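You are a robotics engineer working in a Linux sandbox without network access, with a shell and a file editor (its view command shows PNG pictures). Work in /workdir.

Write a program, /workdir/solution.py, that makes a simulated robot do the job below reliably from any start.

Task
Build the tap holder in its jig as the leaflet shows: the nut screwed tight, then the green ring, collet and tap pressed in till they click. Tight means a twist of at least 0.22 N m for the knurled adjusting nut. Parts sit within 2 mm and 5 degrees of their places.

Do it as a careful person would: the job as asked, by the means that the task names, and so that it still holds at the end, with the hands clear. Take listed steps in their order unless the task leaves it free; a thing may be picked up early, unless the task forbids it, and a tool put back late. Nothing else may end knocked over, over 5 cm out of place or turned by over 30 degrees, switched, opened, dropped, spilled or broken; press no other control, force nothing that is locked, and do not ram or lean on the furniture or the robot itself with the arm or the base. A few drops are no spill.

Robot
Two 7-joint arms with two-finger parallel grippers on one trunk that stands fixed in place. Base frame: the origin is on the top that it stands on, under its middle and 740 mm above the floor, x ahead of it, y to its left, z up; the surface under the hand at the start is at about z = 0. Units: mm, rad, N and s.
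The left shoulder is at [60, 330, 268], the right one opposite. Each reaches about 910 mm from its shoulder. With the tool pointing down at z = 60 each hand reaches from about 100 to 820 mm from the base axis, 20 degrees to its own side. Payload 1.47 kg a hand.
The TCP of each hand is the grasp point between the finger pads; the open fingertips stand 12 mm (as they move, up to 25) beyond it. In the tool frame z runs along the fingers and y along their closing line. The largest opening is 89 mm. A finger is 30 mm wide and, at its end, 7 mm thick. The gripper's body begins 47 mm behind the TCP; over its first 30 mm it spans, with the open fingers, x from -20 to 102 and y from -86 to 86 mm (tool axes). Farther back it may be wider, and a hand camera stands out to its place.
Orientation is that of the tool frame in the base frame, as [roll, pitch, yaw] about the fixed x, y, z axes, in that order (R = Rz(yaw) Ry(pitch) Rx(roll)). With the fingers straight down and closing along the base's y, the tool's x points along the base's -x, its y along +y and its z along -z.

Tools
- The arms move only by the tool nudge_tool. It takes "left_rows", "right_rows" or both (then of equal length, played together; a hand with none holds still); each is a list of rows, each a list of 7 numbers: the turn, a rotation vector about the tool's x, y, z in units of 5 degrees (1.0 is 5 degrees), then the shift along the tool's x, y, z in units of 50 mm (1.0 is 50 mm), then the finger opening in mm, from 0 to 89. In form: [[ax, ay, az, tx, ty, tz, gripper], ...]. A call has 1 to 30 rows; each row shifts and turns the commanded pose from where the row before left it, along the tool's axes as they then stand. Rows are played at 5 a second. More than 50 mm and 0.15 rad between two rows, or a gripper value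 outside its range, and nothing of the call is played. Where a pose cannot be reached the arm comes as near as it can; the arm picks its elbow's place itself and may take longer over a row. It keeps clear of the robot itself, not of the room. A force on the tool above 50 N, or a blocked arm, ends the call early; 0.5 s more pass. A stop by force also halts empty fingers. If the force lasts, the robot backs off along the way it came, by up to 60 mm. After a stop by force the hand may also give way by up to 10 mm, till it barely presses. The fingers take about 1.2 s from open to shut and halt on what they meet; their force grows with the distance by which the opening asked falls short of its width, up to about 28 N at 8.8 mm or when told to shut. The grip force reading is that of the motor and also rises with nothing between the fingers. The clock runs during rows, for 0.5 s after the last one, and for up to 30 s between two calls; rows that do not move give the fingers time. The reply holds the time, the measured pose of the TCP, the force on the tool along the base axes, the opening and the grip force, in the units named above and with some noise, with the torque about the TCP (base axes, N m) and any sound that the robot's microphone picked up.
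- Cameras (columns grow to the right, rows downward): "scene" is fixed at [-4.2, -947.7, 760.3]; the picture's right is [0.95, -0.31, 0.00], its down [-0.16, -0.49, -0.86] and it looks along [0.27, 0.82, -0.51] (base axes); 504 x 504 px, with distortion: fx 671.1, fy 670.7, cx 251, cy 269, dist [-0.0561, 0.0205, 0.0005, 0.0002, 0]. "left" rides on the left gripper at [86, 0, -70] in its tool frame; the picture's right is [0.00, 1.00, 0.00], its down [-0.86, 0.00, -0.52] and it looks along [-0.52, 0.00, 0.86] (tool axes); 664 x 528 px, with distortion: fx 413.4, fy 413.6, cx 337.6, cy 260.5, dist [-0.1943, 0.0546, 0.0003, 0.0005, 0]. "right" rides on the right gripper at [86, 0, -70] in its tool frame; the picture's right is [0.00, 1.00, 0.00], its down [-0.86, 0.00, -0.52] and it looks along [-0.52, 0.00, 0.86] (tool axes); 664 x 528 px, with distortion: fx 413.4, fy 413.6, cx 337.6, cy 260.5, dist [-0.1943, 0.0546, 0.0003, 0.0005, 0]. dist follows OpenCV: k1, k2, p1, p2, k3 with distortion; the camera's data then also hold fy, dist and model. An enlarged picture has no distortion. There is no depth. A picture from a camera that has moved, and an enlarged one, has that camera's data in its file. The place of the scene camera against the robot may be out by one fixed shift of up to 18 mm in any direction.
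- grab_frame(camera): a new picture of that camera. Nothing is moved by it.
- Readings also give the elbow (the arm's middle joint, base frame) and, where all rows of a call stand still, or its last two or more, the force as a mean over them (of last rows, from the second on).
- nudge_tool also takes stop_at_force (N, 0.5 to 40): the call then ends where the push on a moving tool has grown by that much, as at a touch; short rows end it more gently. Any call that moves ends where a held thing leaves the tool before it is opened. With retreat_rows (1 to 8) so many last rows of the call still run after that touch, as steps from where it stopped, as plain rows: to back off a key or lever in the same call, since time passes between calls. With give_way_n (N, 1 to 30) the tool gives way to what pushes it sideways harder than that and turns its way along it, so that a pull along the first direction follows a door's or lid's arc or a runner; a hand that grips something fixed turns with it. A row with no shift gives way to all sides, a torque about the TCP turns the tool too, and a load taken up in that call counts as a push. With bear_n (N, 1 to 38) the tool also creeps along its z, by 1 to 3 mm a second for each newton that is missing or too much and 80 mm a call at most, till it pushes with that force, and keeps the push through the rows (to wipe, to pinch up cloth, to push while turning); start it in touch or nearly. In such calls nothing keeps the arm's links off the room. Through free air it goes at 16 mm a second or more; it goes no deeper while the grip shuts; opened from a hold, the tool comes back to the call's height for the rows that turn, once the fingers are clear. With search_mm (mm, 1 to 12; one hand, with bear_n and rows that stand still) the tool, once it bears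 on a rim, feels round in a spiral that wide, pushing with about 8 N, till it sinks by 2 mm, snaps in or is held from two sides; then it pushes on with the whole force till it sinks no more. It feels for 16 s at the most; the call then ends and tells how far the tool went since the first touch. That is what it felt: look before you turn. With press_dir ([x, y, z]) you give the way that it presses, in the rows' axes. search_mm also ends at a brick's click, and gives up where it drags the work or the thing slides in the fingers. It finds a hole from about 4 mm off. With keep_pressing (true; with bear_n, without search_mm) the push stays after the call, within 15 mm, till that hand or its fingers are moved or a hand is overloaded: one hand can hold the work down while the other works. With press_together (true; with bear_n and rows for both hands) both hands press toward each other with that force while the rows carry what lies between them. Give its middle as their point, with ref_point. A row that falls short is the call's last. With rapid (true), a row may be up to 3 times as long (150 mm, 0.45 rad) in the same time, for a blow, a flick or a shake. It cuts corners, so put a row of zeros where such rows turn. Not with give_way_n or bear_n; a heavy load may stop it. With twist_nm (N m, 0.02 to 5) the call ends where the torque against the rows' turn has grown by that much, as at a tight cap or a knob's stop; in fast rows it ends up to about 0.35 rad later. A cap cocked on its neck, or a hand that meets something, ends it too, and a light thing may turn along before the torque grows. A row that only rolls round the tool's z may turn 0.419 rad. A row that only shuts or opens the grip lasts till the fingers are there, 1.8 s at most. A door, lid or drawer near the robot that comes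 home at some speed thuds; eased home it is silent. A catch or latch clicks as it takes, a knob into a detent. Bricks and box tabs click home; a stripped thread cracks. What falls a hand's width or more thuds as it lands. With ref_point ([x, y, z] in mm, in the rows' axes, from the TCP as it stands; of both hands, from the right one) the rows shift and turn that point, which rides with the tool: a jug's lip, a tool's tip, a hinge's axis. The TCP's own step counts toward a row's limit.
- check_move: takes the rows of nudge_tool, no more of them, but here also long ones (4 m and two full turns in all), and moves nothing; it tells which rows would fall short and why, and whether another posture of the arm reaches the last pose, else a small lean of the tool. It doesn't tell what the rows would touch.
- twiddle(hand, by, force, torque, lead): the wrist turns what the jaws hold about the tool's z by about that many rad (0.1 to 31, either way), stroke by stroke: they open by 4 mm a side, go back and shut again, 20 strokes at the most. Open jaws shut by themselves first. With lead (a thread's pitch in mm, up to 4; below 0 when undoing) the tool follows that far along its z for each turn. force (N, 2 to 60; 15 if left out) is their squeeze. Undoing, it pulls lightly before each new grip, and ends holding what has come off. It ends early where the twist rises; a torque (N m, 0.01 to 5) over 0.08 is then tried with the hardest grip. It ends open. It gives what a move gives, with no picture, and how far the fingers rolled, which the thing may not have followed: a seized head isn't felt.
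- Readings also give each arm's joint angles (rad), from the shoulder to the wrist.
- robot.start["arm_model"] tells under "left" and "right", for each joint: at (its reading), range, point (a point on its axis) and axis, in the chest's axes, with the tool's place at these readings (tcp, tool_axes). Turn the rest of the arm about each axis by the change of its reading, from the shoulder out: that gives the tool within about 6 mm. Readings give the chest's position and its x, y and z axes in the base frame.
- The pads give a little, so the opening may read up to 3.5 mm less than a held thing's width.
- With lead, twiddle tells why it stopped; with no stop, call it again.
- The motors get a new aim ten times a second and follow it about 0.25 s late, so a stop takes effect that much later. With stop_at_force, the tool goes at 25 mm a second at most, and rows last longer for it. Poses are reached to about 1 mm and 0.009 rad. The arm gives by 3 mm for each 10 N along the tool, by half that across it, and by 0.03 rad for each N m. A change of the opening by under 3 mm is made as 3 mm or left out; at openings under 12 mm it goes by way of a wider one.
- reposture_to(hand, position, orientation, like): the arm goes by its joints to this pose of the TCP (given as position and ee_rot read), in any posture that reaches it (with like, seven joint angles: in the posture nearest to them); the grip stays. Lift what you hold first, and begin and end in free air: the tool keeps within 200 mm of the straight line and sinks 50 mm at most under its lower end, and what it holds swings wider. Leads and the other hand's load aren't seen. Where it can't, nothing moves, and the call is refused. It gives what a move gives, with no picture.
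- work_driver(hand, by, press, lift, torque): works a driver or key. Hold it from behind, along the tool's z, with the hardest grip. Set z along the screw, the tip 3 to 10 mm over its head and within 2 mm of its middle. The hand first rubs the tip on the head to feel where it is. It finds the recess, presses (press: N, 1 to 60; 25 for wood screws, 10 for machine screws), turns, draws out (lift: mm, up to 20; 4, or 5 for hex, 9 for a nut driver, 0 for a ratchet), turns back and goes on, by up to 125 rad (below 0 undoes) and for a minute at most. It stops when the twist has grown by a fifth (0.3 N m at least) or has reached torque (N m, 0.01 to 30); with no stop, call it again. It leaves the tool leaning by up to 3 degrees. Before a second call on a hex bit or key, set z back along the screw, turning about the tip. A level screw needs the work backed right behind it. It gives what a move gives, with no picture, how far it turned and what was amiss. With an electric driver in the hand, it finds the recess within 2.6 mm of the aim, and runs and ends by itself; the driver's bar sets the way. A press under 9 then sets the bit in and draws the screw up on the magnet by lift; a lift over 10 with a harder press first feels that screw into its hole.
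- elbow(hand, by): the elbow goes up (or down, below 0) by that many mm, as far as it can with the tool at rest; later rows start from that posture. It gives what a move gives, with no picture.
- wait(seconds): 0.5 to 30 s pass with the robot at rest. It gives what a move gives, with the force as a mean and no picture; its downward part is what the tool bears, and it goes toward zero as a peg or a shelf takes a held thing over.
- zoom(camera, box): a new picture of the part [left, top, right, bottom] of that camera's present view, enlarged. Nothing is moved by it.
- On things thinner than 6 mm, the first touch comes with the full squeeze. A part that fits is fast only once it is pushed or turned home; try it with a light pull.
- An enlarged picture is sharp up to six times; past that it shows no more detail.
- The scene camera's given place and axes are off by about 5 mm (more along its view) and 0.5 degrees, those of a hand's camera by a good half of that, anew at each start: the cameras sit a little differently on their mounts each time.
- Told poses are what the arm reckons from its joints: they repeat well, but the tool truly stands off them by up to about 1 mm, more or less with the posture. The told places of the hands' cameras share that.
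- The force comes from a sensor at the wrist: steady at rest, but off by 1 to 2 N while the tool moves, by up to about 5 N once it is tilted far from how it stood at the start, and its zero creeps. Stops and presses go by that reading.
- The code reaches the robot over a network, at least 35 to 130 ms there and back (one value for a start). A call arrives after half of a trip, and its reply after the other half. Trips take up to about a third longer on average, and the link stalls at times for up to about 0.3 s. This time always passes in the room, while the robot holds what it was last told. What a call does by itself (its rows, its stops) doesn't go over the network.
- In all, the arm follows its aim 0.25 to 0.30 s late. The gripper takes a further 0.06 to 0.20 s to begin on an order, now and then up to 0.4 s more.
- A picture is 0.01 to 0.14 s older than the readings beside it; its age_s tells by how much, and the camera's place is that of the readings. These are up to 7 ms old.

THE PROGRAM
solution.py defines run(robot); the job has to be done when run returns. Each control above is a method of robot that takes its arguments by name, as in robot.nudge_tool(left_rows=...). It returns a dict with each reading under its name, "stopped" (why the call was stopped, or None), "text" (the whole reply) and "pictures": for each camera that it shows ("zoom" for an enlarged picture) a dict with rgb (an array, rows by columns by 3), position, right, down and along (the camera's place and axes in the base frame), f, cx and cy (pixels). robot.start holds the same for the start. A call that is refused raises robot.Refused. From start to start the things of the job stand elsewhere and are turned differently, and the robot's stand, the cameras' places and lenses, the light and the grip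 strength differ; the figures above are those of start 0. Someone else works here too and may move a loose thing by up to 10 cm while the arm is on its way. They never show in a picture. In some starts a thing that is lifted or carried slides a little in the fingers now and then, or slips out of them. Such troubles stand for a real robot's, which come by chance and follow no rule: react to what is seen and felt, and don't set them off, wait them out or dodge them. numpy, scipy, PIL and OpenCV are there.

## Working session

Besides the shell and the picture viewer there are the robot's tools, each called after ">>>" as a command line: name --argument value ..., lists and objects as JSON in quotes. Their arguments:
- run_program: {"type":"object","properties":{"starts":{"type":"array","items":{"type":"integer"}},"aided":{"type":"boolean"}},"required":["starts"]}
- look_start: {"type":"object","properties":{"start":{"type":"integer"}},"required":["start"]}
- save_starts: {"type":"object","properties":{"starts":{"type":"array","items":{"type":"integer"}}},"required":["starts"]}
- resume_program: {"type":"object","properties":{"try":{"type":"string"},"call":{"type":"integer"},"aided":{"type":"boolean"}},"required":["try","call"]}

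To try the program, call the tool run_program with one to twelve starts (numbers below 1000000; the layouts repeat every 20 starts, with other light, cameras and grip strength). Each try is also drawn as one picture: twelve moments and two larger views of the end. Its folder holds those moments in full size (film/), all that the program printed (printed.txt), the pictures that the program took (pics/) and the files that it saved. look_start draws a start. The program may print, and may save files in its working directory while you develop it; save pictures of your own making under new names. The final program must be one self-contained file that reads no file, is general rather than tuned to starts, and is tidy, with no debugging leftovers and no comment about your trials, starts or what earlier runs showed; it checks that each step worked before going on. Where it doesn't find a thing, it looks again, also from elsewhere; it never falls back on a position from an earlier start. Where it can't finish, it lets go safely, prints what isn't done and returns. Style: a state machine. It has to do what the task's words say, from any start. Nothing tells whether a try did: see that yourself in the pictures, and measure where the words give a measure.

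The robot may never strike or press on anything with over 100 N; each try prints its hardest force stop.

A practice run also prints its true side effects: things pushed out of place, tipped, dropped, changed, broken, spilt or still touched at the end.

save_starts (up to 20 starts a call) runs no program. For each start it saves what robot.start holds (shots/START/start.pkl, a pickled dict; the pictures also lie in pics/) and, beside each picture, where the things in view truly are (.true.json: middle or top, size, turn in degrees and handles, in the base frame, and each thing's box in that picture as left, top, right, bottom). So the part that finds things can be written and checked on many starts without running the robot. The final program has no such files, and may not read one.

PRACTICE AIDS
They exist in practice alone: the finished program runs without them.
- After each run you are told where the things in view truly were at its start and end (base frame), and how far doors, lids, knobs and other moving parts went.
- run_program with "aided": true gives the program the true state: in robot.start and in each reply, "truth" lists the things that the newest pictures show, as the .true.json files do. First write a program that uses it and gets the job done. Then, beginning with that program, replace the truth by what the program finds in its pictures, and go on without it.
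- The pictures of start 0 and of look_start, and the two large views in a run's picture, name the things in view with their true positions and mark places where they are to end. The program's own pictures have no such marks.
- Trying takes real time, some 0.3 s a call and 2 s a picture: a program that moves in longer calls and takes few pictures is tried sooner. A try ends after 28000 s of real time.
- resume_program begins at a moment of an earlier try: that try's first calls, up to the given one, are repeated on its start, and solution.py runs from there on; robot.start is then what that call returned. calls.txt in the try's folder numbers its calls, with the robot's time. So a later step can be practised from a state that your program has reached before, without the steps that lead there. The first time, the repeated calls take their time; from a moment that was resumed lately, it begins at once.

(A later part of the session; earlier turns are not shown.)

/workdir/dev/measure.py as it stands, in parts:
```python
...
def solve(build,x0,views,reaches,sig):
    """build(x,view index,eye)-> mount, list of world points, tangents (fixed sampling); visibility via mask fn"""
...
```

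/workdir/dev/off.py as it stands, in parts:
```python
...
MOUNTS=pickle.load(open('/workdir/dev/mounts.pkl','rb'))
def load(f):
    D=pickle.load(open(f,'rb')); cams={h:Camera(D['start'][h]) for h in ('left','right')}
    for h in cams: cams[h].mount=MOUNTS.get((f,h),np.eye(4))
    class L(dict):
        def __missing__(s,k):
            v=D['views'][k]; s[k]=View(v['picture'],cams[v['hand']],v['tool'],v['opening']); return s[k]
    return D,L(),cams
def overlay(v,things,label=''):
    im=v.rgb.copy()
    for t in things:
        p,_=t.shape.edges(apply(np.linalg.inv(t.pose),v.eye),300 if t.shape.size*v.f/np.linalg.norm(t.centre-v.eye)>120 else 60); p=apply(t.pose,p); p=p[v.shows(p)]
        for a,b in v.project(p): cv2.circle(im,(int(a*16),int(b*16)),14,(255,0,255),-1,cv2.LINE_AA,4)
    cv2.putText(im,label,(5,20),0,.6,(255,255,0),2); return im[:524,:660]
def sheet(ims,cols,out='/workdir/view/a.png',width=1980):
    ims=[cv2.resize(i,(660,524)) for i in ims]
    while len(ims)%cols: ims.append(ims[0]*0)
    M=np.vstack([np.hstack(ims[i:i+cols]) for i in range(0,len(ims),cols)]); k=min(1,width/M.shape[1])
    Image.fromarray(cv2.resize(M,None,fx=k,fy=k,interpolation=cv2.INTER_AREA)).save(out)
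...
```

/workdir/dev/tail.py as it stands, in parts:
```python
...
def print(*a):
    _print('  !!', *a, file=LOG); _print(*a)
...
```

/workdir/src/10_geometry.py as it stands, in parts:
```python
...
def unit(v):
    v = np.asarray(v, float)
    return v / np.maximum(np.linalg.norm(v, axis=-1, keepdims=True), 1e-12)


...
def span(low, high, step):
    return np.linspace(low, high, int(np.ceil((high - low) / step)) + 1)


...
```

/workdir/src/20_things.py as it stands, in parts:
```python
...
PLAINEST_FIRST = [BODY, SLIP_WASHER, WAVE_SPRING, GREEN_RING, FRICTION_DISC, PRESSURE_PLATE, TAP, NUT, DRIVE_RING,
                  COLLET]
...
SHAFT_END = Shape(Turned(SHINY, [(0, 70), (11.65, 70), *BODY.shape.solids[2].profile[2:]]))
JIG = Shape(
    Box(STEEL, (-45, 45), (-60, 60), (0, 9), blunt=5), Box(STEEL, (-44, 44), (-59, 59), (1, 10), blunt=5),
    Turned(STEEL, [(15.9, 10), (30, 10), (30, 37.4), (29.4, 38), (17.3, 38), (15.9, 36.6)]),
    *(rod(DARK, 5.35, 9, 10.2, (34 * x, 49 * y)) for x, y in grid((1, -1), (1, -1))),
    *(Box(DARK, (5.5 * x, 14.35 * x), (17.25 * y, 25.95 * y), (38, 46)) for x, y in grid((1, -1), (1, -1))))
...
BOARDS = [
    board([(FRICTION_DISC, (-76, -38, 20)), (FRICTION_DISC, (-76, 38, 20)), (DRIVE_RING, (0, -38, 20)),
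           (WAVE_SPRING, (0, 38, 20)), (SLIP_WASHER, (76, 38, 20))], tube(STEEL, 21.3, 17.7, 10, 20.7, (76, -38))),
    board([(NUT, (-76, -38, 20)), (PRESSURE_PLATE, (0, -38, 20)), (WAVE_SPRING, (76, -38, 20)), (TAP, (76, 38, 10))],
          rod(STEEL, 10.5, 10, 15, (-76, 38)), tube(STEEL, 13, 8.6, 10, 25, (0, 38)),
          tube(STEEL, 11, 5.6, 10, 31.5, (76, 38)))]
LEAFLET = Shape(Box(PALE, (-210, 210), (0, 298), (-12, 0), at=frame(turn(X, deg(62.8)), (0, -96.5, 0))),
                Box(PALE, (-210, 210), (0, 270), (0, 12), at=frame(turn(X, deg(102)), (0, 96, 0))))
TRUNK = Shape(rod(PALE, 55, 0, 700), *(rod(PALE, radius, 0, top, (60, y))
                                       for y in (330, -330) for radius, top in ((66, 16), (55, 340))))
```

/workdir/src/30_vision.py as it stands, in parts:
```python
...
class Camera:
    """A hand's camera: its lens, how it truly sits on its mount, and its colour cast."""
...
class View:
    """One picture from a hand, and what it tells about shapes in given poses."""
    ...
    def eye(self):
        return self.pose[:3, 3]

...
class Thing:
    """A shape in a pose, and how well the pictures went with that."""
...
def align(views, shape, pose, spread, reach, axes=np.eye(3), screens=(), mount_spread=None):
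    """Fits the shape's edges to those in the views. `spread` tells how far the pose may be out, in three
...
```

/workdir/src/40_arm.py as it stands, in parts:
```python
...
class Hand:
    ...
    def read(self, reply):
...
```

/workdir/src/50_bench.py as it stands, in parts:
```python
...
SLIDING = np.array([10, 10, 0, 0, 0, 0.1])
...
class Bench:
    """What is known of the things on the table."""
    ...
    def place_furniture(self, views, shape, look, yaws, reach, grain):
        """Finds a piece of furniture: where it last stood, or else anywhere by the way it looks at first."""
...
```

```bash
cd /workdir && cut -c1-190 runs/018_start41/log.txt | grep -v "fit " | head -150
```

```text
== SURVEY holder body call 0 clock 0 tries 1 real 0 cpu 1
    #1 2s r nudge n4 [ 458.2 -433.8  420. ] r[-0.  -0.1 -0. ] w88.9 F [-0.1  0.  -0.1] Tz 0.0 q7 2.7   
    #2 6s r repos n0 [ 150.4 -680.3  419.8] r[  0.1   0.2 135.2] w88.9 F [0.1 0.1 0.3] Tz 0.0 q7 -0.4   
    #4 7s r nudge n1 [ 150.4 -680.   399.4] r[  0.1   0.1 135.1] w88.9 F [0.1 0.  0.1] Tz 0.0 q7 -0.4   
    #5 8s l nudge n5 [460.2  44.7 420.7] r[-0.  -0.1  0. ] w88.9 F [ 0.   0.1 -0.1] Tz -0.01 q7 -2.5   
    #6 15s l repos n0 [420.2 330.4 420.1] r[-0.2 37.1 -0.1] w88.9 F [-0.8  0.3  0.1] Tz 0.02 q7 2.8   
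    #8 16s l nudge n1 [419.4 329.8 409.1] r[-0.2 37.2 -0.2] w88.9 F [-0.8  0.3  0.5] Tz 0.03 q7 2.9   
    look 0 left
    #10 17s l nudge n1 [419.5 329.7 420. ] r[-0.3 37.  -0.2] w88.9 F [-0.8  0.3  0.1] Tz 0.03 q7 2.8   
    #11 24s l repos n0 [420.1 100.6 419.7] r[-0.2 37.1 -0. ] w88.9 F [-0.9  0.3  0.2] Tz 0.04 q7 -2.5   
    #13 25s l nudge n1 [419.9 100.1 409.3] r[-0.1 37.1 -0. ] w88.9 F [-0.7  0.5  0.2] Tz 0.04 q7 -2.6   
    look 1 left
    #15 26s l nudge n1 [420.2 100.2 420. ] r[-0.1 37.1 -0. ] w88.9 F [-0.8  0.4  0.1] Tz 0.04 q7 -2.5   
    #16 28s l repos n0 [366.4  99.7 476.3] r[ 0.2 -7.9  0. ] w88.9 F [-0.3 -0.2 -0.1] Tz 0.0 q7 -2.5   
    look 2 left
    #18 30s l repos n0 [148.7 680.6 419.7] r[   0.2    0.4 -179.6] w88.9 F [ 0.  -0.1  0.1] Tz 0.0 q7 -1.2   
    #20 31s l nudge n1 [149.9 680.1 400.3] r[  0.   -0.2 180. ] w88.9 F [-0.2 -0.1  0. ] Tz 0.0 q7 -1.2   
    #21 32s r nudge n1 [ 150.4 -679.6  419.8] r[  0.1   0.2 135.1] w88.9 F [-0.4 -0.2  0.1] Tz -0.01 q7 -0.4   
    #22 36s r repos n0 [ 420.  -329.8  419.8] r[ 0.1 37.   0.2] w88.9 F [-0.1 -0.4 -0.2] Tz -0.02 q7 -2.8   
    #24 37s r nudge n1 [ 419.8 -329.9  409.4] r[ 0.1 37.1  0.1] w88.9 F [ 0.2  0.1 -0.1] Tz 0.02 q7 -2.8   
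    look 3 right
    #26 38s r nudge n1 [ 420.1 -330.   419.7] r[ 0.1 37.   0. ] w88.9 F [-0.2  0.  -0.2] Tz 0.01 q7 -2.8   
    #27 40s r repos n0 [419.8 -99.8 419.8] r[ 0.  37.1 -0.1] w88.9 F [ 0.  -0.1  0.1] Tz 0.0 q7 -2.5   
    #29 41s r nudge n1 [419.8 -99.9 409.8] r[ 0.  37.1 -0. ] w88.9 F [0.3 0.  0.1] Tz 0.01 q7 -2.6   
    look 4 right
    #31 42s r nudge n1 [419.9 -99.7 419.9] r[ 0.1 37.1 -0. ] w88.9 F [0.1 0.  0.1] Tz 0.0 q7 -2.5   
    #32 44s r repos n0 [ 366.8 -100.2  475.8] r[ 0.1 -8.   0.1] w88.9 F [-0.2  0.  -0.1] Tz -0.01 q7 -2.5   
    look 5 right
    find_furniture 
        size791 [  0.   0. 350.] ax[0. 0. 1.] (0.00 0.00) yaw 0.0
        size120 [351.3 -53.7  23. ] ax[0. 0. 1.] (0.63 0.87) yaw -0.0
        size230 [304.2 150.5  12.5] ax[0. 0. 1.] (0.71 0.83) yaw -79.1
        size230 [ 366.3 -234.1   15.7] ax[0. 0. 1.] (0.74 0.85) yaw -89.1 t16.0
== SURVEY holder body call 33 clock 44 tries 2 real 48 cpu 17
    #34 63s r repos n0 [ 380.2 -380.2  419.6] r[ -0.1  37.2 179.8] w88.9 F [-0.5  0.3  0.2] Tz -0.04 q7 -0.2   
    #36 64s r nudge n1 [ 379.7 -380.4  409.2] r[  0.   37.2 179.9] w88.9 F [-0.2  0.5 -0.3] Tz -0.05 q7 -0.2   
    look 6 right
    #38 65s r nudge n1 [ 379.9 -380.1  419.5] r[  0.   37.1 179.9] w88.9 F [-0.4  0.  -0.2] Tz -0.02 q7 -0.2   
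    #39 67s r repos n0 [ 379.7 -129.9  419.9] r[   0.2   37.1 -179.8] w88.9 F [-0.3  0.3  0.1] Tz -0.04 q7 0.7   
    #41 68s r nudge n1 [ 379.8 -129.9  409.4] r[   0.2   37.1 -179.8] w88.9 F [-0.3  0.3  0.2] Tz -0.04 q7 0.7   
    look 7 right
    #43 69s r nudge n1 [ 379.7 -129.9  420.3] r[   0.2   37.  -179.9] w88.9 F [-0.3  0.4  0.1] Tz -0.06 q7 0.7   
    #44 74s r repos n0 [ 366.8 -130.1  476. ] r[ 0.1 -7.9 -0.2] w88.9 F [-0.1  0.   0.3] Tz -0.01 q7 -2.5   
    look 8 right
    #46 77s r repos n0 [ 150.8 -680.2  419.9] r[  0.1   0.1 179.9] w88.9 F [-0.2  0.   0.2] Tz 0.0 q7 -1.2   
    #48 79s r nudge n1 [ 149.8 -680.5  399.9] r[  0.1   0.1 179.9] w88.9 F [-0.1  0.2  0.2] Tz 0.0 q7 -1.2   
    #49 80s l nudge n1 [149.7 679.6 419.8] r[  0.   -0.1 180. ] w88.9 F [-0.3  0.  -0.5] Tz 0.0 q7 -1.2   
    #50 82s l repos n0 [380.1 379.4 419.9] r[   0.1   36.7 -179.9] w88.9 F [-0.3  0.2 -0.2] Tz -0.03 q7 -0.2   
    #52 83s l nudge n1 [379.9 379.5 409.4] r[   0.3   36.8 -179.9] w88.9 F [-0.1 -0.1 -0.2] Tz -0.01 q7 -0.3   
    look 9 left
    #54 84s l nudge n1 [379.7 379.7 419.4] r[   0.3   36.8 -179.9] w88.9 F [-0.3  0.1 -0.5] Tz -0.04 q7 -0.2   
    #55 86s l repos n0 [379.7 129.5 419.6] r[  -0.1   37.2 -179.8] w88.9 F [-0.3  0.1 -0.4] Tz -0.02 q7 0.7   
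    #57 87s l nudge n1 [379.9 130.  409.5] r[  -0.    37.2 -179.8] w88.9 F [-0.4  0.  -0.1] Tz -0.02 q7 0.7   
    look 10 left
    #59 88s l nudge n1 [379.9 130.1 420.3] r[  -0.    37.2 -179.8] w88.9 F [-0.2  0.  -0.3] Tz -0.02 q7 0.7   
    #60 92s l repos n0 [367.2 129.8 476.6] r[ 0.1 -7.9  0.2] w88.9 F [-0.1  0.  -0.3] Tz -0.01 q7 -2.5   
    look 11 left
    find_furniture 
        size791 [  0.   0. 350.] ax[0. 0. 1.] (0.00 0.00) yaw 0.0
        size120 [347.5 -48.7  23. ] ax[0. 0. 1.] (0.63 0.86) yaw -0.2
        size230 [306.3 151.3  12.5] ax[0. 0. 1.] (0.61 0.69) yaw -79.1
        size230 [ 362.8 -229.1   15.7] ax[0. 0. 1.] (0.65 0.83) yaw -89.2
        size420 [628.3 -10.9 132.5] ax[0. 0. 1.] (0.47 0.72) yaw -89.1 t2.0
== CALIBRATE holder body call 61 clock 92 tries 2 real 84 cpu 20
    #62 96s l repos n0 [278.2 -49.  209.6] r[-0.  -0.2  0.1] w88.9 F [-0.1 -0.2 -0.2] Tz 0.0 q7 -2.1   
    look 12 left
    #64 99s l repos n0 [347.7 -81.8 199.7] r[ 0.1  0.2 89.8] w88.9 F [-0.3 -0.1 -0.1] Tz 0.0 q7 -0.6   
    #66 100s l nudge n2 [347.6 -81.7 149.3] r[ 0.1  0.1 89.7] w88.9 F [-0.3  0.1 -0.7] Tz -0.01 q7 -0.5   
    look 13 left
    #68 102s l nudge n2 [347.  -81.7 199.8] r[ 0.   0.2 89.7] w88.9 F [ 0.   0.1 -0.4] Tz 0.0 q7 -0.6   
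    #69 104s l repos n0 [380.9 -48.5 200.4] r[   0.1    0.  -179.8] w88.9 F [ 0.   0.1 -0.2] Tz -0.01 q7 0.9   
    #71 105s l nudge n2 [380.  -48.9 149.5] r[   0.     0.  -179.9] w88.9 F [-0.4  0.1  0.1] Tz 0.0 q7 0.9   
    look 14 left
    #73 106s l nudge n2 [380.3 -48.7 200.7] r[  0.1   0.1 180. ] w88.9 F [ 0.   0.  -0.3] Tz -0.01 q7 0.9   
    #74 109s l repos n0 [347.5  -0.3 199.8] r[ -0.1  -0.1 -90. ] w88.9 F [-0.2  0.  -0.2] Tz -0.02 q7 2.4   
    #76 110s l nudge n1 [347.5  -0.4 176. ] r[ -0.1  -0.1 -90.1] w88.9 F [-0.1  0.2 -0.2] Tz 0.0 q7 2.4   
    look 15 left
    #78 114s l nudge n1 [347.9  -0.3 199.7] r[ -0.1  -0.1 -90.1] w88.9 F [-0.3  0.  -0.4] Tz 0.0 q7 2.4   
    #79 118s l repos n0 [149.5 680.  400.1] r[  -0.     0.1 -134.7] w88.9 F [-0.1 -0.2 -0.4] Tz -0.01 q7 -0.4   
    #80 121s r repos n0 [349.9  17.5 210.2] r[  0.2   0.  -90. ] w88.9 F [-0.4  0.2  0. ] Tz -0.01 q7 -0.7   
    look 16 right
    #82 124s r repos n0 [381.9 -50.7 199.8] r[  0.    0.1 180. ] w88.9 F [-0.6  0.2  0.2] Tz 0.0 q7 0.7   
    #84 126s r nudge n2 [382.7 -50.3 150.6] r[  0.   0. 180.] w88.9 F [-0.4  0.4  0.5] Tz 0.0 q7 0.7   
    look 17 right
    #86 127s r nudge n2 [382.7 -50.8 200.2] r[ -0.1   0.1 180. ] w88.9 F [-0.6  0.5 -0.1] Tz 0.0 q7 0.7   
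    #87 130s r repos n0 [349.2 -83.1 200.4] r[-0.2  0.  90.2] w88.9 F [-0.6  0.4 -0.1] Tz 0.01 q7 2.2   
    #89 131s r nudge n2 [349.8 -82.7 149.9] r[-0.2  0.  90.3] w88.9 F [-0.6  0.4  0. ] Tz 0.0 q7 2.2   
    look 18 right
    #91 132s r nudge n2 [348.9 -83.3 200.1] r[-0.2  0.  90.3] w88.9 F [-0.6  0.2  0.1] Tz 0.0 q7 2.2   
    #92 138s r repos n0 [300.7 -51.  199.9] r[-0.   0.1  0.1] w88.9 F [-0.7  0.2  0.2] Tz 0.0 q7 -2.3   
    #94 139s r nudge n1 [301.2 -50.2 175.5] r[-0.   0.1 -0. ] w88.9 F [-0.4  0.1  0.5] Tz 0.0 q7 -2.3   
    look 19 right
    find_furniture 
        size791 [  0.   0. 350.] ax[0. 0. 1.] (0.00 0.00) yaw 0.0
        size120 [352.  -46.5  23. ] ax[0. 0. 1.] (0.49 0.85) yaw -1.1
        size230 [304.7 152.   12.5] ax[0. 0. 1.] (0.60 0.70) yaw -79.3
        size230 [ 366.8 -227.5   15.7] ax[0. 0. 1.] (0.47 0.82) yaw -89.2
        size420 [627.9 -10.4 132.5] ax[0. 0. 1.] (0.49 0.73) yaw -90.4 t0.6
== TAKE_STOCK holder body call 95 clock 139 tries 2 real 123 cpu 27
    spot holder body holder body [220.2 -20.8  53.7] ax[0. 0. 1.] (0.61 0.72) t4.6
    spot green ring green ring [ 352.3 -398.8    9.4] ax[0.05 0.1  0.99] (0.72 0.87) t2.4
    spot collet collet [691.7 551.3  17.1] ax[-0.85 -0.13 -0.51] (0.66 0.97) t5.4
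    take_stock 
        slip washer [355.6  84.6  21. ] ax[0.   0.01 1.  ] (0.88 0.86)
        wave spring [ 330.1 -303.3   21.8] ax[0.01 0.   1.  ] (0.66 0.73)
        wave spring [341.7 159.2  21.3] ax[-0.    0.01  1.  ] (0.63 0.71)
        friction disc [252.4 219.7  22.4] ax[0.01 0.01 1.  ] (0.85 0.89)
        friction disc [327.1 234.   22. ] ax[0.01 0.01 1.  ] (0.86 0.88)
        pressure plate [ 329.8 -227.    22.3] ax[ 0.02 -0.02  1.  ] (0.63 0.78)
        tap [ 406.5 -304.6   52.2] ax[-0.02  0.01  1.  ] (0.47 0.73)
        adjusting nut [ 324.8 -152.3   25.2] ax[0.05 0.01 1.  ] (0.58 0.68)
        drive ring [265.6 145.5  24.5] ax[ 0.02 -0.    1.  ] (0.49 1.00)
        holder body [220.2 -20.8  53.7] ax[0. 0. 1.] (0.61 0.72)
        green ring [ 352.3 -398.8    9.4] ax[0.05 0.1  0.99] (0.72 0.87)
        collet [691.7 551.3  17.1] ax[-0.85 -0.13 -0.51] (0.66 0.97) t12.8
== FIND holder body call 95 clock 139 tries 3 real 136 cpu 40
Traceback (most recent call last):
  File "solution.py", line 1776, in run
    try: j.run()
         ~~~~~^^
  File "solution.py", line 1271, in run
    state = getattr(self, state.name.lower())()
  File "solution.py", line 1744, in g
    return f(self)
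  File "solution.py", line 1357, in find
    self.use(self.hands[(lead.centre[1] < 0) != self.swap_hands])
             ~~~~~~~~~~^^^^^^^^^^^^^^^^^^^^^^^^^^^^^^^^^^^^^^^^^
TypeError: list indices must be integers or slices, not numpy.bool

mounts [(array([-2.19,  0.43,  0.46]), array([-0.15,  0.23,  0.16])), (array([ 3.83, -1.44, -0.17]), array([ 0.16, -0.39,  1.12]))]
```

```bash
cd /workdir && grep "fit " runs/018_start41/log.txt; cat dev/off.py; cat dev/t_cal.py; python3 -c "
import pickle,numpy as np
from scipy.spatial.transform import Rotation as R
M=pickle.load(open('dev/mounts.pkl','rb'))
for k,v in M.items():
    print(k, [(h,m[:3,3].round(2),np.degrees(R.from_matrix(m[:3,:3]).as_rotvec()).round(2)) for h,m in v.items()] if isinstance(v,dict) else v)
"
```

```text
      fit size120 [349.5 -50.6  23. ] ax[0. 0. 1.] (0.74 0.75) moved [ 1.95 -1.91  0.  ]
      fit size120 [349.5 -50.6  23. ] ax[0. 0. 1.] (0.75 0.75) moved [-0.02  0.02  0.  ]
      fit size120 [349.5 -50.6  23. ] ax[0. 0. 1.] (0.75 0.75) moved [-0.01  0.    0.  ]
      fit size120 [349.5 -50.6  23. ] ax[0. 0. 1.] (0.75 0.75) moved [-0.01 -0.    0.  ]
      fit size120 [349.2 -50.4  23. ] ax[0. 0. 1.] (0.70 0.76) moved [-0.25  0.25  0.  ]
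      fit size120 [349.2 -50.3  23. ] ax[0. 0. 1.] (0.71 0.76) moved [-0.05  0.02  0.  ]
      fit size120 [349.2 -50.3  23. ] ax[0. 0. 1.] (0.71 0.76) moved [0.01 0.   0.  ]
      fit size120 [349.2 -50.3  23. ] ax[0. 0. 1.] (0.71 0.76) moved [ 0. -0.  0.]
import glob,pickle,time,sys,os
os.environ['OMP_NUM_THREADS']=os.environ['OPENBLAS_NUM_THREADS']='1'
for f in sorted(glob.glob('/workdir/src/*.py')): exec(compile(open(f).read(),f,'exec'))
from PIL import Image
np.set_printoptions(precision=2,suppress=True,linewidth=200)
MOUNTS=pickle.load(open('/workdir/dev/mounts.pkl','rb'))
def load(f):
    D=pickle.load(open(f,'rb')); cams={h:Camera(D['start'][h]) for h in ('left','right')}
    for h in cams: cams[h].mount=MOUNTS.get((f,h),np.eye(4))
    class L(dict):
        def __missing__(s,k):
            v=D['views'][k]; s[k]=View(v['picture'],cams[v['hand']],v['tool'],v['opening']); return s[k]
    return D,L(),cams
def overlay(v,things,label=''):
    im=v.rgb.copy()
    for t in things:
        p,_=t.shape.edges(apply(np.linalg.inv(t.pose),v.eye),300 if t.shape.size*v.f/np.linalg.norm(t.centre-v.eye)>120 else 60); p=apply(t.pose,p); p=p[v.shows(p)]
        for a,b in v.project(p): cv2.circle(im,(int(a*16),int(b*16)),14,(255,0,255),-1,cv2.LINE_AA,4)
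    cv2.putText(im,label,(5,20),0,.6,(255,255,0),2); return im[:524,:660]
def sheet(ims,cols,out='/workdir/view/a.png',width=1980):
    ims=[cv2.resize(i,(660,524)) for i in ims]
    while len(ims)%cols: ims.append(ims[0]*0)
    M=np.vstack([np.hstack(ims[i:i+cols]) for i in range(0,len(ims),cols)]); k=min(1,width/M.shape[1])
    Image.fromarray(cv2.resize(M,None,fx=k,fy=k,interpolation=cv2.INTER_AREA)).save(out)
KINDS={'holder body':BODY,'friction disc':FRICTION_DISC,'drive ring':DRIVE_RING,'pressure plate':PRESSURE_PLATE,'wave spring':WAVE_SPRING,'slip washer':SLIP_WASHER,'knurled adjusting nut':NUT,'size ring':GREEN_RING,'tap collet':COLLET,'machine tap':TAP}
FILES=sorted(glob.glob('/workdir/runs/01[67]_*/data.pkl'))

def true_pose(t):
    k=KINDS[t['name']]; c=np.array(t['centre'],float); H=k.shape.height
    if t['tilt']==0: return flat(c[0],c[1],t['foot_top_z'][0])
def samples(name):
    for f in FILES:
        D,V,cams=load(f)
        for k,d in D['views'].items():
            if k.startswith('hover') and 'fine'+k[5:] in D['views']:
                tr=min((t for t in D['truth'] if t['name'] in KINDS and t['name'].split()[-1]==k.split('_')[1]),key=lambda t:np.linalg.norm(d['tool'][:2,3]-t['centre'][:2]))
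                if tr['name']==name: yield f[23:25],tr,V[k],V['fine'+k[5:]],V['near'+k[5:]]
exec(open('/workdir/dev/off.py').read())
out={}
Z0={'friction disc':20,'pressure plate':20,'slip washer':20,'knurled adjusting nut':20}
for f in FILES:
    D,V,cams=load(f)
    names={}
    for t in D['truth']: names.setdefault(t['name'],[]).append(t['centre'])
    print(f[18:25],{k:v for k,v in names.items() if len(v)>(2 if k in('friction disc','wave spring','tap box') else 1)})
    for h,cam in cams.items():
        T=[t for t in D['truth'] if t['name'] in Z0 and t['tilt']==0 and t['foot_top_z'][0]==20]
        vs=[V[k] for k,v in D['views'].items() if v['hand']==h and (k.startswith('near') or k.startswith('hover') or k.startswith('tile'))]
        for it,reach in enumerate((8,5,3,1.5,1,1)):
            A=np.diag(1/np.r_[[4]*3,[.015]*3]**2); b=np.zeros(6)
            for v in vs:
                for t in T:
                    th=Thing(KINDS[t['name']].shape,flat(*t['centre'][:2],20))
                    if not v.shows(th.centre[None])[0]: continue
                    p,tg=th.shape.edges(v.eye-th.pose[:3,3],200); p=apply(th.pose,p); s=v.shows(p); p,tg=p[s],tg[s]
                    if len(p)<20: continue
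                    inw,g,st,gr=v.match(p,tg,reach); J=-levers(p,inw,v.eye,v.pose[:3,:3]); w=np.maximum(reach*.5,gr)
                    pull=st*np.exp(-.5*(g/w[:,None])**2); W=pull.sum(1)/(pull.sum(1)+.25)/w**2/4; want=(pull*g).sum(1)/(pull.sum(1)+1e-9)
                    A+=J.T@(J*W[:,None]); b+=J.T@(W*want)
            for _ in range(1):
                c=np.linalg.solve(A,b)*(1.5 if it<4 else 1); cam.mount=cam.mount@nudged(np.zeros(3),np.eye(3),c)
        print('  ',h,cam.mount[:3,3],np.degrees(rotation_between(np.eye(4),cam.mount)),c*[1,1,1,57,57,57])
        out[f,h]=cam.mount
pickle.dump(out,open('/workdir/dev/mounts.pkl','wb'))
('/workdir/runs/016_start40/data.pkl', 'left') [[ 9.99998901e-01  1.18213108e-03 -8.95299119e-04 -1.36616274e+00]
 [-1.18668639e-03  9.99986267e-01 -5.10471297e-03  1.27677494e+00]
 [ 8.89252383e-04  5.10576980e-03  9.99986570e-01 -8.95944379e-01]
 [ 0.00000000e+00  0.00000000e+00  0.00000000e+00  1.00000000e+00]]
('/workdir/runs/016_start40/data.pkl', 'right') [[ 9.99994294e-01 -3.29844207e-03  7.29914968e-04 -2.15315230e+00]
 [ 3.29928703e-03  9.99993885e-01 -1.15944726e-03 -2.13402459e+00]
 [-7.26086135e-04  1.16184884e-03  9.99999061e-01 -5.70450068e-01]
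 [ 0.00000000e+00  0.00000000e+00  0.00000000e+00  1.00000000e+00]]
('/workdir/runs/017_start41/data.pkl', 'left') [[ 9.99957611e-01  1.08800819e-03  9.14293479e-03 -3.96274661e+00]
 [-1.10150684e-03  9.99998311e-01  1.47149712e-03  1.19189156e+00]
 [-9.14131835e-03 -1.48150575e-03  9.99957120e-01 -1.30999549e-01]
 [ 0.00000000e+00  0.00000000e+00  0.00000000e+00  1.00000000e+00]]
('/workdir/runs/017_start41/data.pkl', 'right') [[ 9.99984839e-01  4.43500291e-04  5.48870549e-03  5.17018929e-01]
 [-4.71992198e-04  9.99986416e-01  5.19080068e-03 -3.81958104e+00]
 [-5.48632881e-03 -5.19331261e-03  9.99971464e-01 -8.36988537e-01]
 [ 0.00000000e+00  0.00000000e+00  0.00000000e+00  1.00000000e+00]]
('/workdir/runs/017_start42/data.pkl', 'left') [[ 9.99996611e-01 -6.99018027e-04 -2.50782483e-03  1.67242461e+00]
 [ 7.04551133e-04  9.99997318e-01  2.20613182e-03  1.79753731e+00]
 [ 2.50627597e-03 -2.20789124e-03  9.99994422e-01 -2.19472311e+00]
 [ 0.00000000e+00  0.00000000e+00  0.00000000e+00  1.00000000e+00]]
('/workdir/runs/017_start42/data.pkl', 'right') [[ 9.99997923e-01  1.55312539e-03  1.31998089e-03  1.88818609e+00]
 [-1.56094887e-03  9.99981100e-01  5.94674417e-03  6.55020002e-01]
 [-1.31071990e-03 -5.94879224e-03  9.99981447e-01  2.47606306e+00]
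 [ 0.00000000e+00  0.00000000e+00  0.00000000e+00  1.00000000e+00]]
('/workdir/runs/017_start45/data.pkl', 'left') [[ 9.99997800e-01 -1.12442810e-03  1.77075044e-03 -1.40955447e+00]
 [ 1.12185087e-03  9.99998311e-01  1.45576845e-03 -2.38449903e+00]
 [-1.77238436e-03 -1.45377873e-03  9.99997373e-01 -5.06936423e+00]
 [ 0.00000000e+00  0.00000000e+00  0.00000000e+00  1.00000000e+00]]
('/workdir/runs/017_start45/data.pkl', 'right') [[ 0.99999134  0.00195325  0.00367388 -1.22393109]
 [-0.00196682  0.99999124  0.00369606 -0.0063655 ]
 [-0.00366663 -0.00370325  0.99998642 -1.30684147]
 [ 0.          0.          0.          1.        ]]
('/workdir/runs/017_start47/data.pkl', 'left') [[ 9.99979107e-01  5.61298147e-03  3.20620793e-03  9.21332196e-01]
 [-5.61465735e-03  9.99984106e-01  5.13938525e-04  1.33361450e+00]
 [-3.20327224e-03 -5.31929547e-04  9.99994728e-01  2.78249337e+00]
 [ 0.00000000e+00  0.00000000e+00  0.00000000e+00  1.00000000e+00]]
('/workdir/runs/017_start47/data.pkl', 'right') [[ 9.99999947e-01 -1.10838410e-04 -3.05664270e-04 -2.87754074e+00]
 [ 1.11669269e-04  9.99996296e-01  2.71953273e-03 -4.77205747e+00]
 [ 3.05361709e-04 -2.71956672e-03  9.99996255e-01  4.03660334e+00]
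 [ 0.00000000e+00  0.00000000e+00  0.00000000e+00  1.00000000e+00]]
('/workdir/runs/017_start53/data.pkl', 'left') [[ 9.99996213e-01 -2.03219558e-03 -1.85558097e-03 -2.83248235e+00]
 [ 2.02078299e-03  9.99979159e-01 -6.13171090e-03  5.15157940e-02]
 [ 1.86800313e-03  6.12793796e-03  9.99979479e-01  1.07418528e+00]
 [ 0.00000000e+00  0.00000000e+00  0.00000000e+00  1.00000000e+00]]
('/workdir/runs/017_start53/data.pkl', 'right') [[ 9.99995932e-01 -1.11505145e-03 -2.62554681e-03 -1.37668542e+00]
 [ 1.11657691e-03  9.99999209e-01  5.79613473e-04 -9.75164849e-01]
 [ 2.62489843e-03 -5.82542740e-04  9.99996385e-01 -2.59014917e+00]
 [ 0.00000000e+00  0.00000000e+00  0.00000000e+00  1.00000000e+00]]
('/workdir/runs/017_start54/data.pkl', 'left') [[ 9.99994752e-01 -2.96672605e-03 -1.30180268e-03  8.16531424e-01]
 [ 2.96739981e-03  9.99995464e-01  5.15931022e-04 -5.48197842e-01]
 [ 1.30026615e-03 -5.19791284e-04  9.99999020e-01 -2.33871973e+00]
 [ 0.00000000e+00  0.00000000e+00  0.00000000e+00  1.00000000e+00]]
('/workdir/runs/017_start54/data.pkl', 'right') [[ 0.99998493 -0.00429411  0.00342007 -0.80378047]
 [ 0.00428082  0.9999833   0.00388351 -1.93739695]
 [-0.00343669 -0.00386881  0.99998661 -0.95177503]
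 [ 0.          0.          0.          1.        ]]
('/workdir/runs/017_start56/data.pkl', 'left') [[ 0.99998663 -0.00349194  0.00381444  0.61569151]
 [ 0.00350157  0.99999069 -0.00252124  0.29101643]
 [-0.0038056   0.00253457  0.99998955 -1.73744828]
 [ 0.          0.          0.          1.        ]]
('/workdir/runs/017_start56/data.pkl', 'right') [[ 9.99983916e-01  4.37575300e-04  5.65466990e-03 -2.74951751e+00]
 [-4.81600104e-04  9.99969568e-01  7.78655077e-03 -2.25953923e+00]
 [-5.65109062e-03 -7.78914883e-03  9.99953696e-01 -5.67300744e+00]
 [ 0.00000000e+00  0.00000000e+00  0.00000000e+00  1.00000000e+00]]
('/workdir/runs/017_start58/data.pkl', 'left') [[ 9.99997202e-01  2.30913200e-03  5.13991521e-04 -1.86550185e+00]
 [-2.30505945e-03  9.99967018e-01 -7.78774849e-03 -3.92617272e-01]
 [-5.31957508e-04  7.78654192e-03  9.99969543e-01  4.08892104e+00]
 [ 0.00000000e+00  0.00000000e+00  0.00000000e+00  1.00000000e+00]]
('/workdir/runs/017_start58/data.pkl', 'right') [[ 9.99998548e-01 -1.24665428e-03  1.16216092e-03 -2.60427609e+00]
 [ 1.24601776e-03  9.99999073e-01  5.48267916e-04  3.00596760e+00]
 [-1.16284335e-03 -5.46819047e-04  9.99999174e-01  1.55931389e+00]
 [ 0.00000000e+00  0.00000000e+00  0.00000000e+00  1.00000000e+00]]
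```

```bash
cd /workdir && cat >> dev/off.py <<'EOF'

def rec(prefix):
    f=sorted(glob.glob('/workdir/runs/%s*/rec.pkl'%prefix))[0]
    R=pickle.load(open(f,'rb')); cams={h:Camera(R['start'][h]) for h in ('left','right')}
    for h in cams: cams[h].mount=R['mounts'][h]
    class L(dict):
        def __missing__(s,k):
            v=R['views'][k]; s[k]=View(dict(v['picture'],rgb=cv2.imdecode(v['picture']['rgb'],1)),cams[v['hand']],v['tool'],v['opening']); return s[k]
    return R,L(),cams
SHAPES=[k.shape for k in PLAINEST_FIRST]+[JIG,LEAFLET,TRUNK]+[b.bare for b in BOARDS]
NAMED={k.name:k.shape for k in PLAINEST_FIRST}; NAMED.update(jig=JIG,shaft=SHAFT_END)
def bench_at(R,call):
    S=R['marks'][call]; th=lambda t:Thing(SHAPES[t[0]],*t[1:]); b=Bench()
    b.furniture={SHAPES[t[0]]:th(t) for t in S['furniture']}; b.loose=list(map(th,S['loose'])); b.built=list(map(th,S['built'])); return b,S
EOF
cat > dev/v.py <<'EOF'
"""v.py run views... : sheet of recorded views with the fits made in them"""
exec(open('/workdir/dev/off.py').read())
R,V,cams=rec(sys.argv[1]); ims=[]
plain='plain' in sys.argv
for n in [int(a) for a in sys.argv[2:] if a.lstrip('-').isdigit()]:
    last={}
    for vs,name,pose,o in R['fits']:
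        if n in vs: last[name]=Thing(NAMED[name],pose)
    ims.append(overlay(V[n],[] if plain else last.values(),'%d %s'%(n,R['views'][n]['state'])))
sheet(ims,min(len(ims),3) if len(ims)!=4 else 2)
EOF
cat > dev/t.py <<'EOF'
exec(open('/workdir/dev/off.py').read())
R,V,cams=rec('018'); b,S=bench_at(R,95)
for h in cams: cams[h].mount=np.eye(4)
L=b.furniture[LEAFLET]
for vs in ([2],[5],[2,5],[8,11]):
    t=align([V[i] for i in vs],LEAFLET,L.pose,SLIDING,12); print(vs,t.centre,t.outline,t.colour)
b2=Bench(); b2.place_furniture([V[2],V[5]],LEAFLET,LEAFLET,span(-2.7,-.45,.05),(0,380),9); print(b2.furniture.get(LEAFLET))
sheet([overlay(V[i],[t],str(i)) for i in (2,5,8,11)],2)
EOF
python3 dev/t.py
```

```text
[2] [625.29  -5.13 132.52] 0.5902191136566605 0.66476864
[5] [632.19 -11.01 132.52] 0.5208515165588623 0.7500017
[2, 5] [628.59 -10.82 132.52] 0.41850734192825173 0.72015285
[8, 11] [628.19 -10.75 132.52] 0.4636654938414071 0.7165457
None
```

View /workdir/view/a.png

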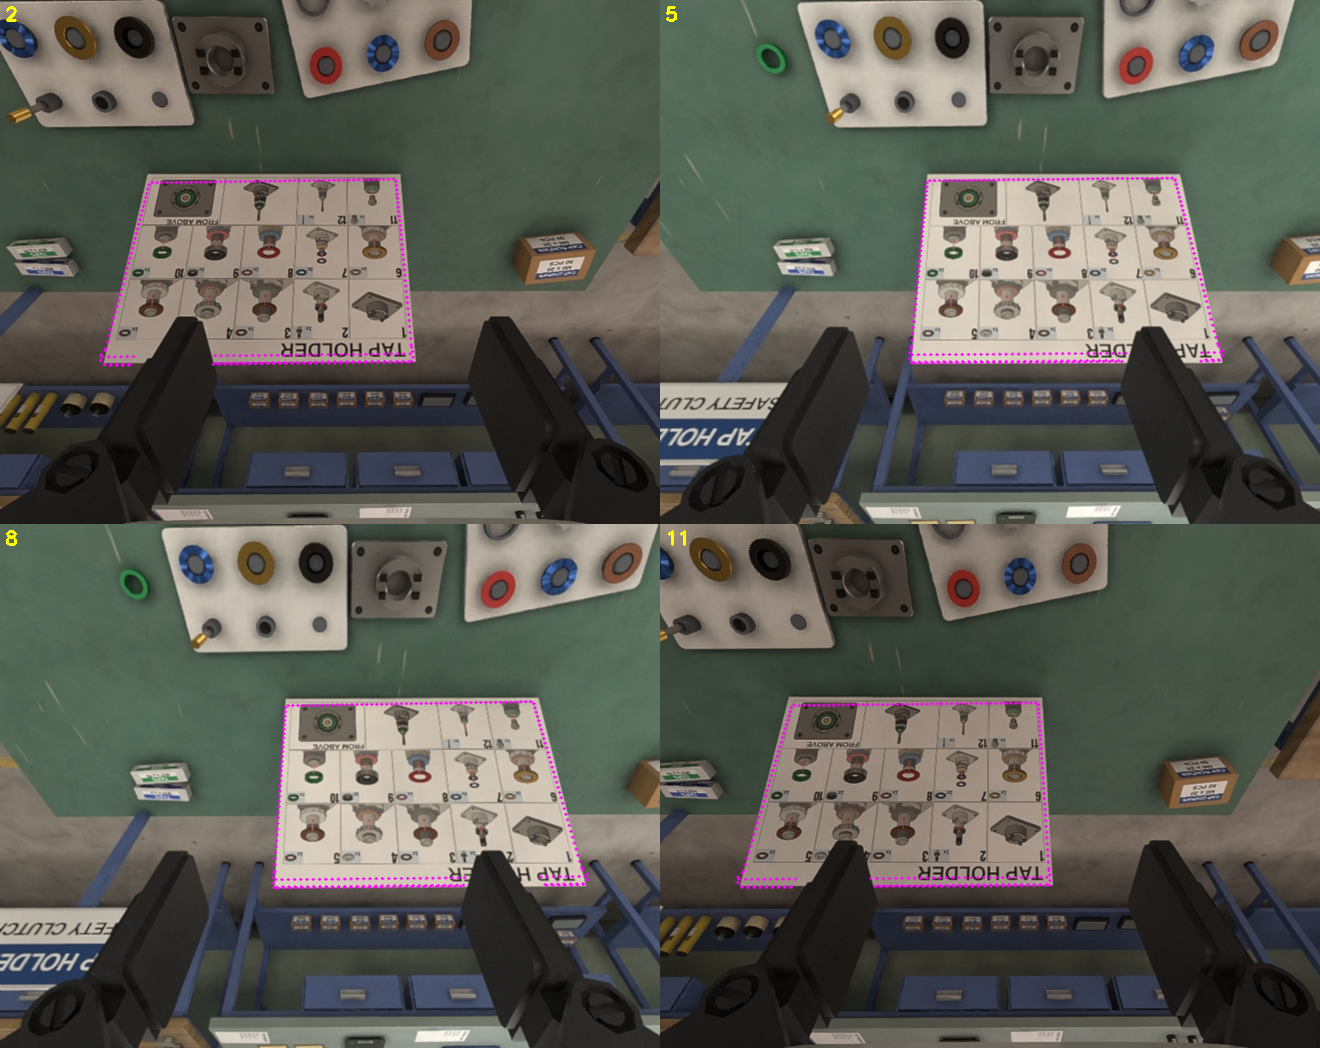

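```bash
cd /workdir && cat > dev/t.py <<'EOF'
exec(open('/workdir/dev/off.py').read())
R,V,cams=rec('018')
for h in cams: cams[h].mount=MOUNTS['/workdir/runs/017_start41/data.pkl',h]
C={2:[(148,175),(400,175),(415,362),(103,363)],5:[(267,174),(520,174),(562,362),(251,361)],8:[(286,174),(538,174),(587,362),(274,362)],11:[(129,174),(382,174),(393,362),(80,362)]}
for i in range(4):
    A=np.zeros((3,3));b=np.zeros(3)
    for n,c in C.items():
        v=V[n]; g=cv2.cvtColor(v.rgb,cv2.COLOR_RGB2GRAY); p=np.float32([c[i]])*np.float32(v.size/[660,524] if v.size[0]<660 else 1)
        p=cv2.cornerSubPix(g,p.reshape(1,1,2),(4,4),(-1,-1),(3,30,.01)).ravel()
        d=unit(v.pose[:3,:3]@np.r_[(p-v.centre)/v.f,1]); P=np.eye(3)-np.outer(d,d); A+=P; b+=P@v.eye
    print(np.linalg.solve(A,b),V[2].size)
print([t for t in R['views'][2]['truth'] if t['name']=='leaflet'])
EOF
python3 dev/t.py
```

```text
[ 519.75 -215.68    4.45] [664 524]
[517.6  204.26   6.24] [664 524]
[665.67 204.04 268.05] [664 524]
[ 670.69 -215.55  265.26] [664 524]
[]
```

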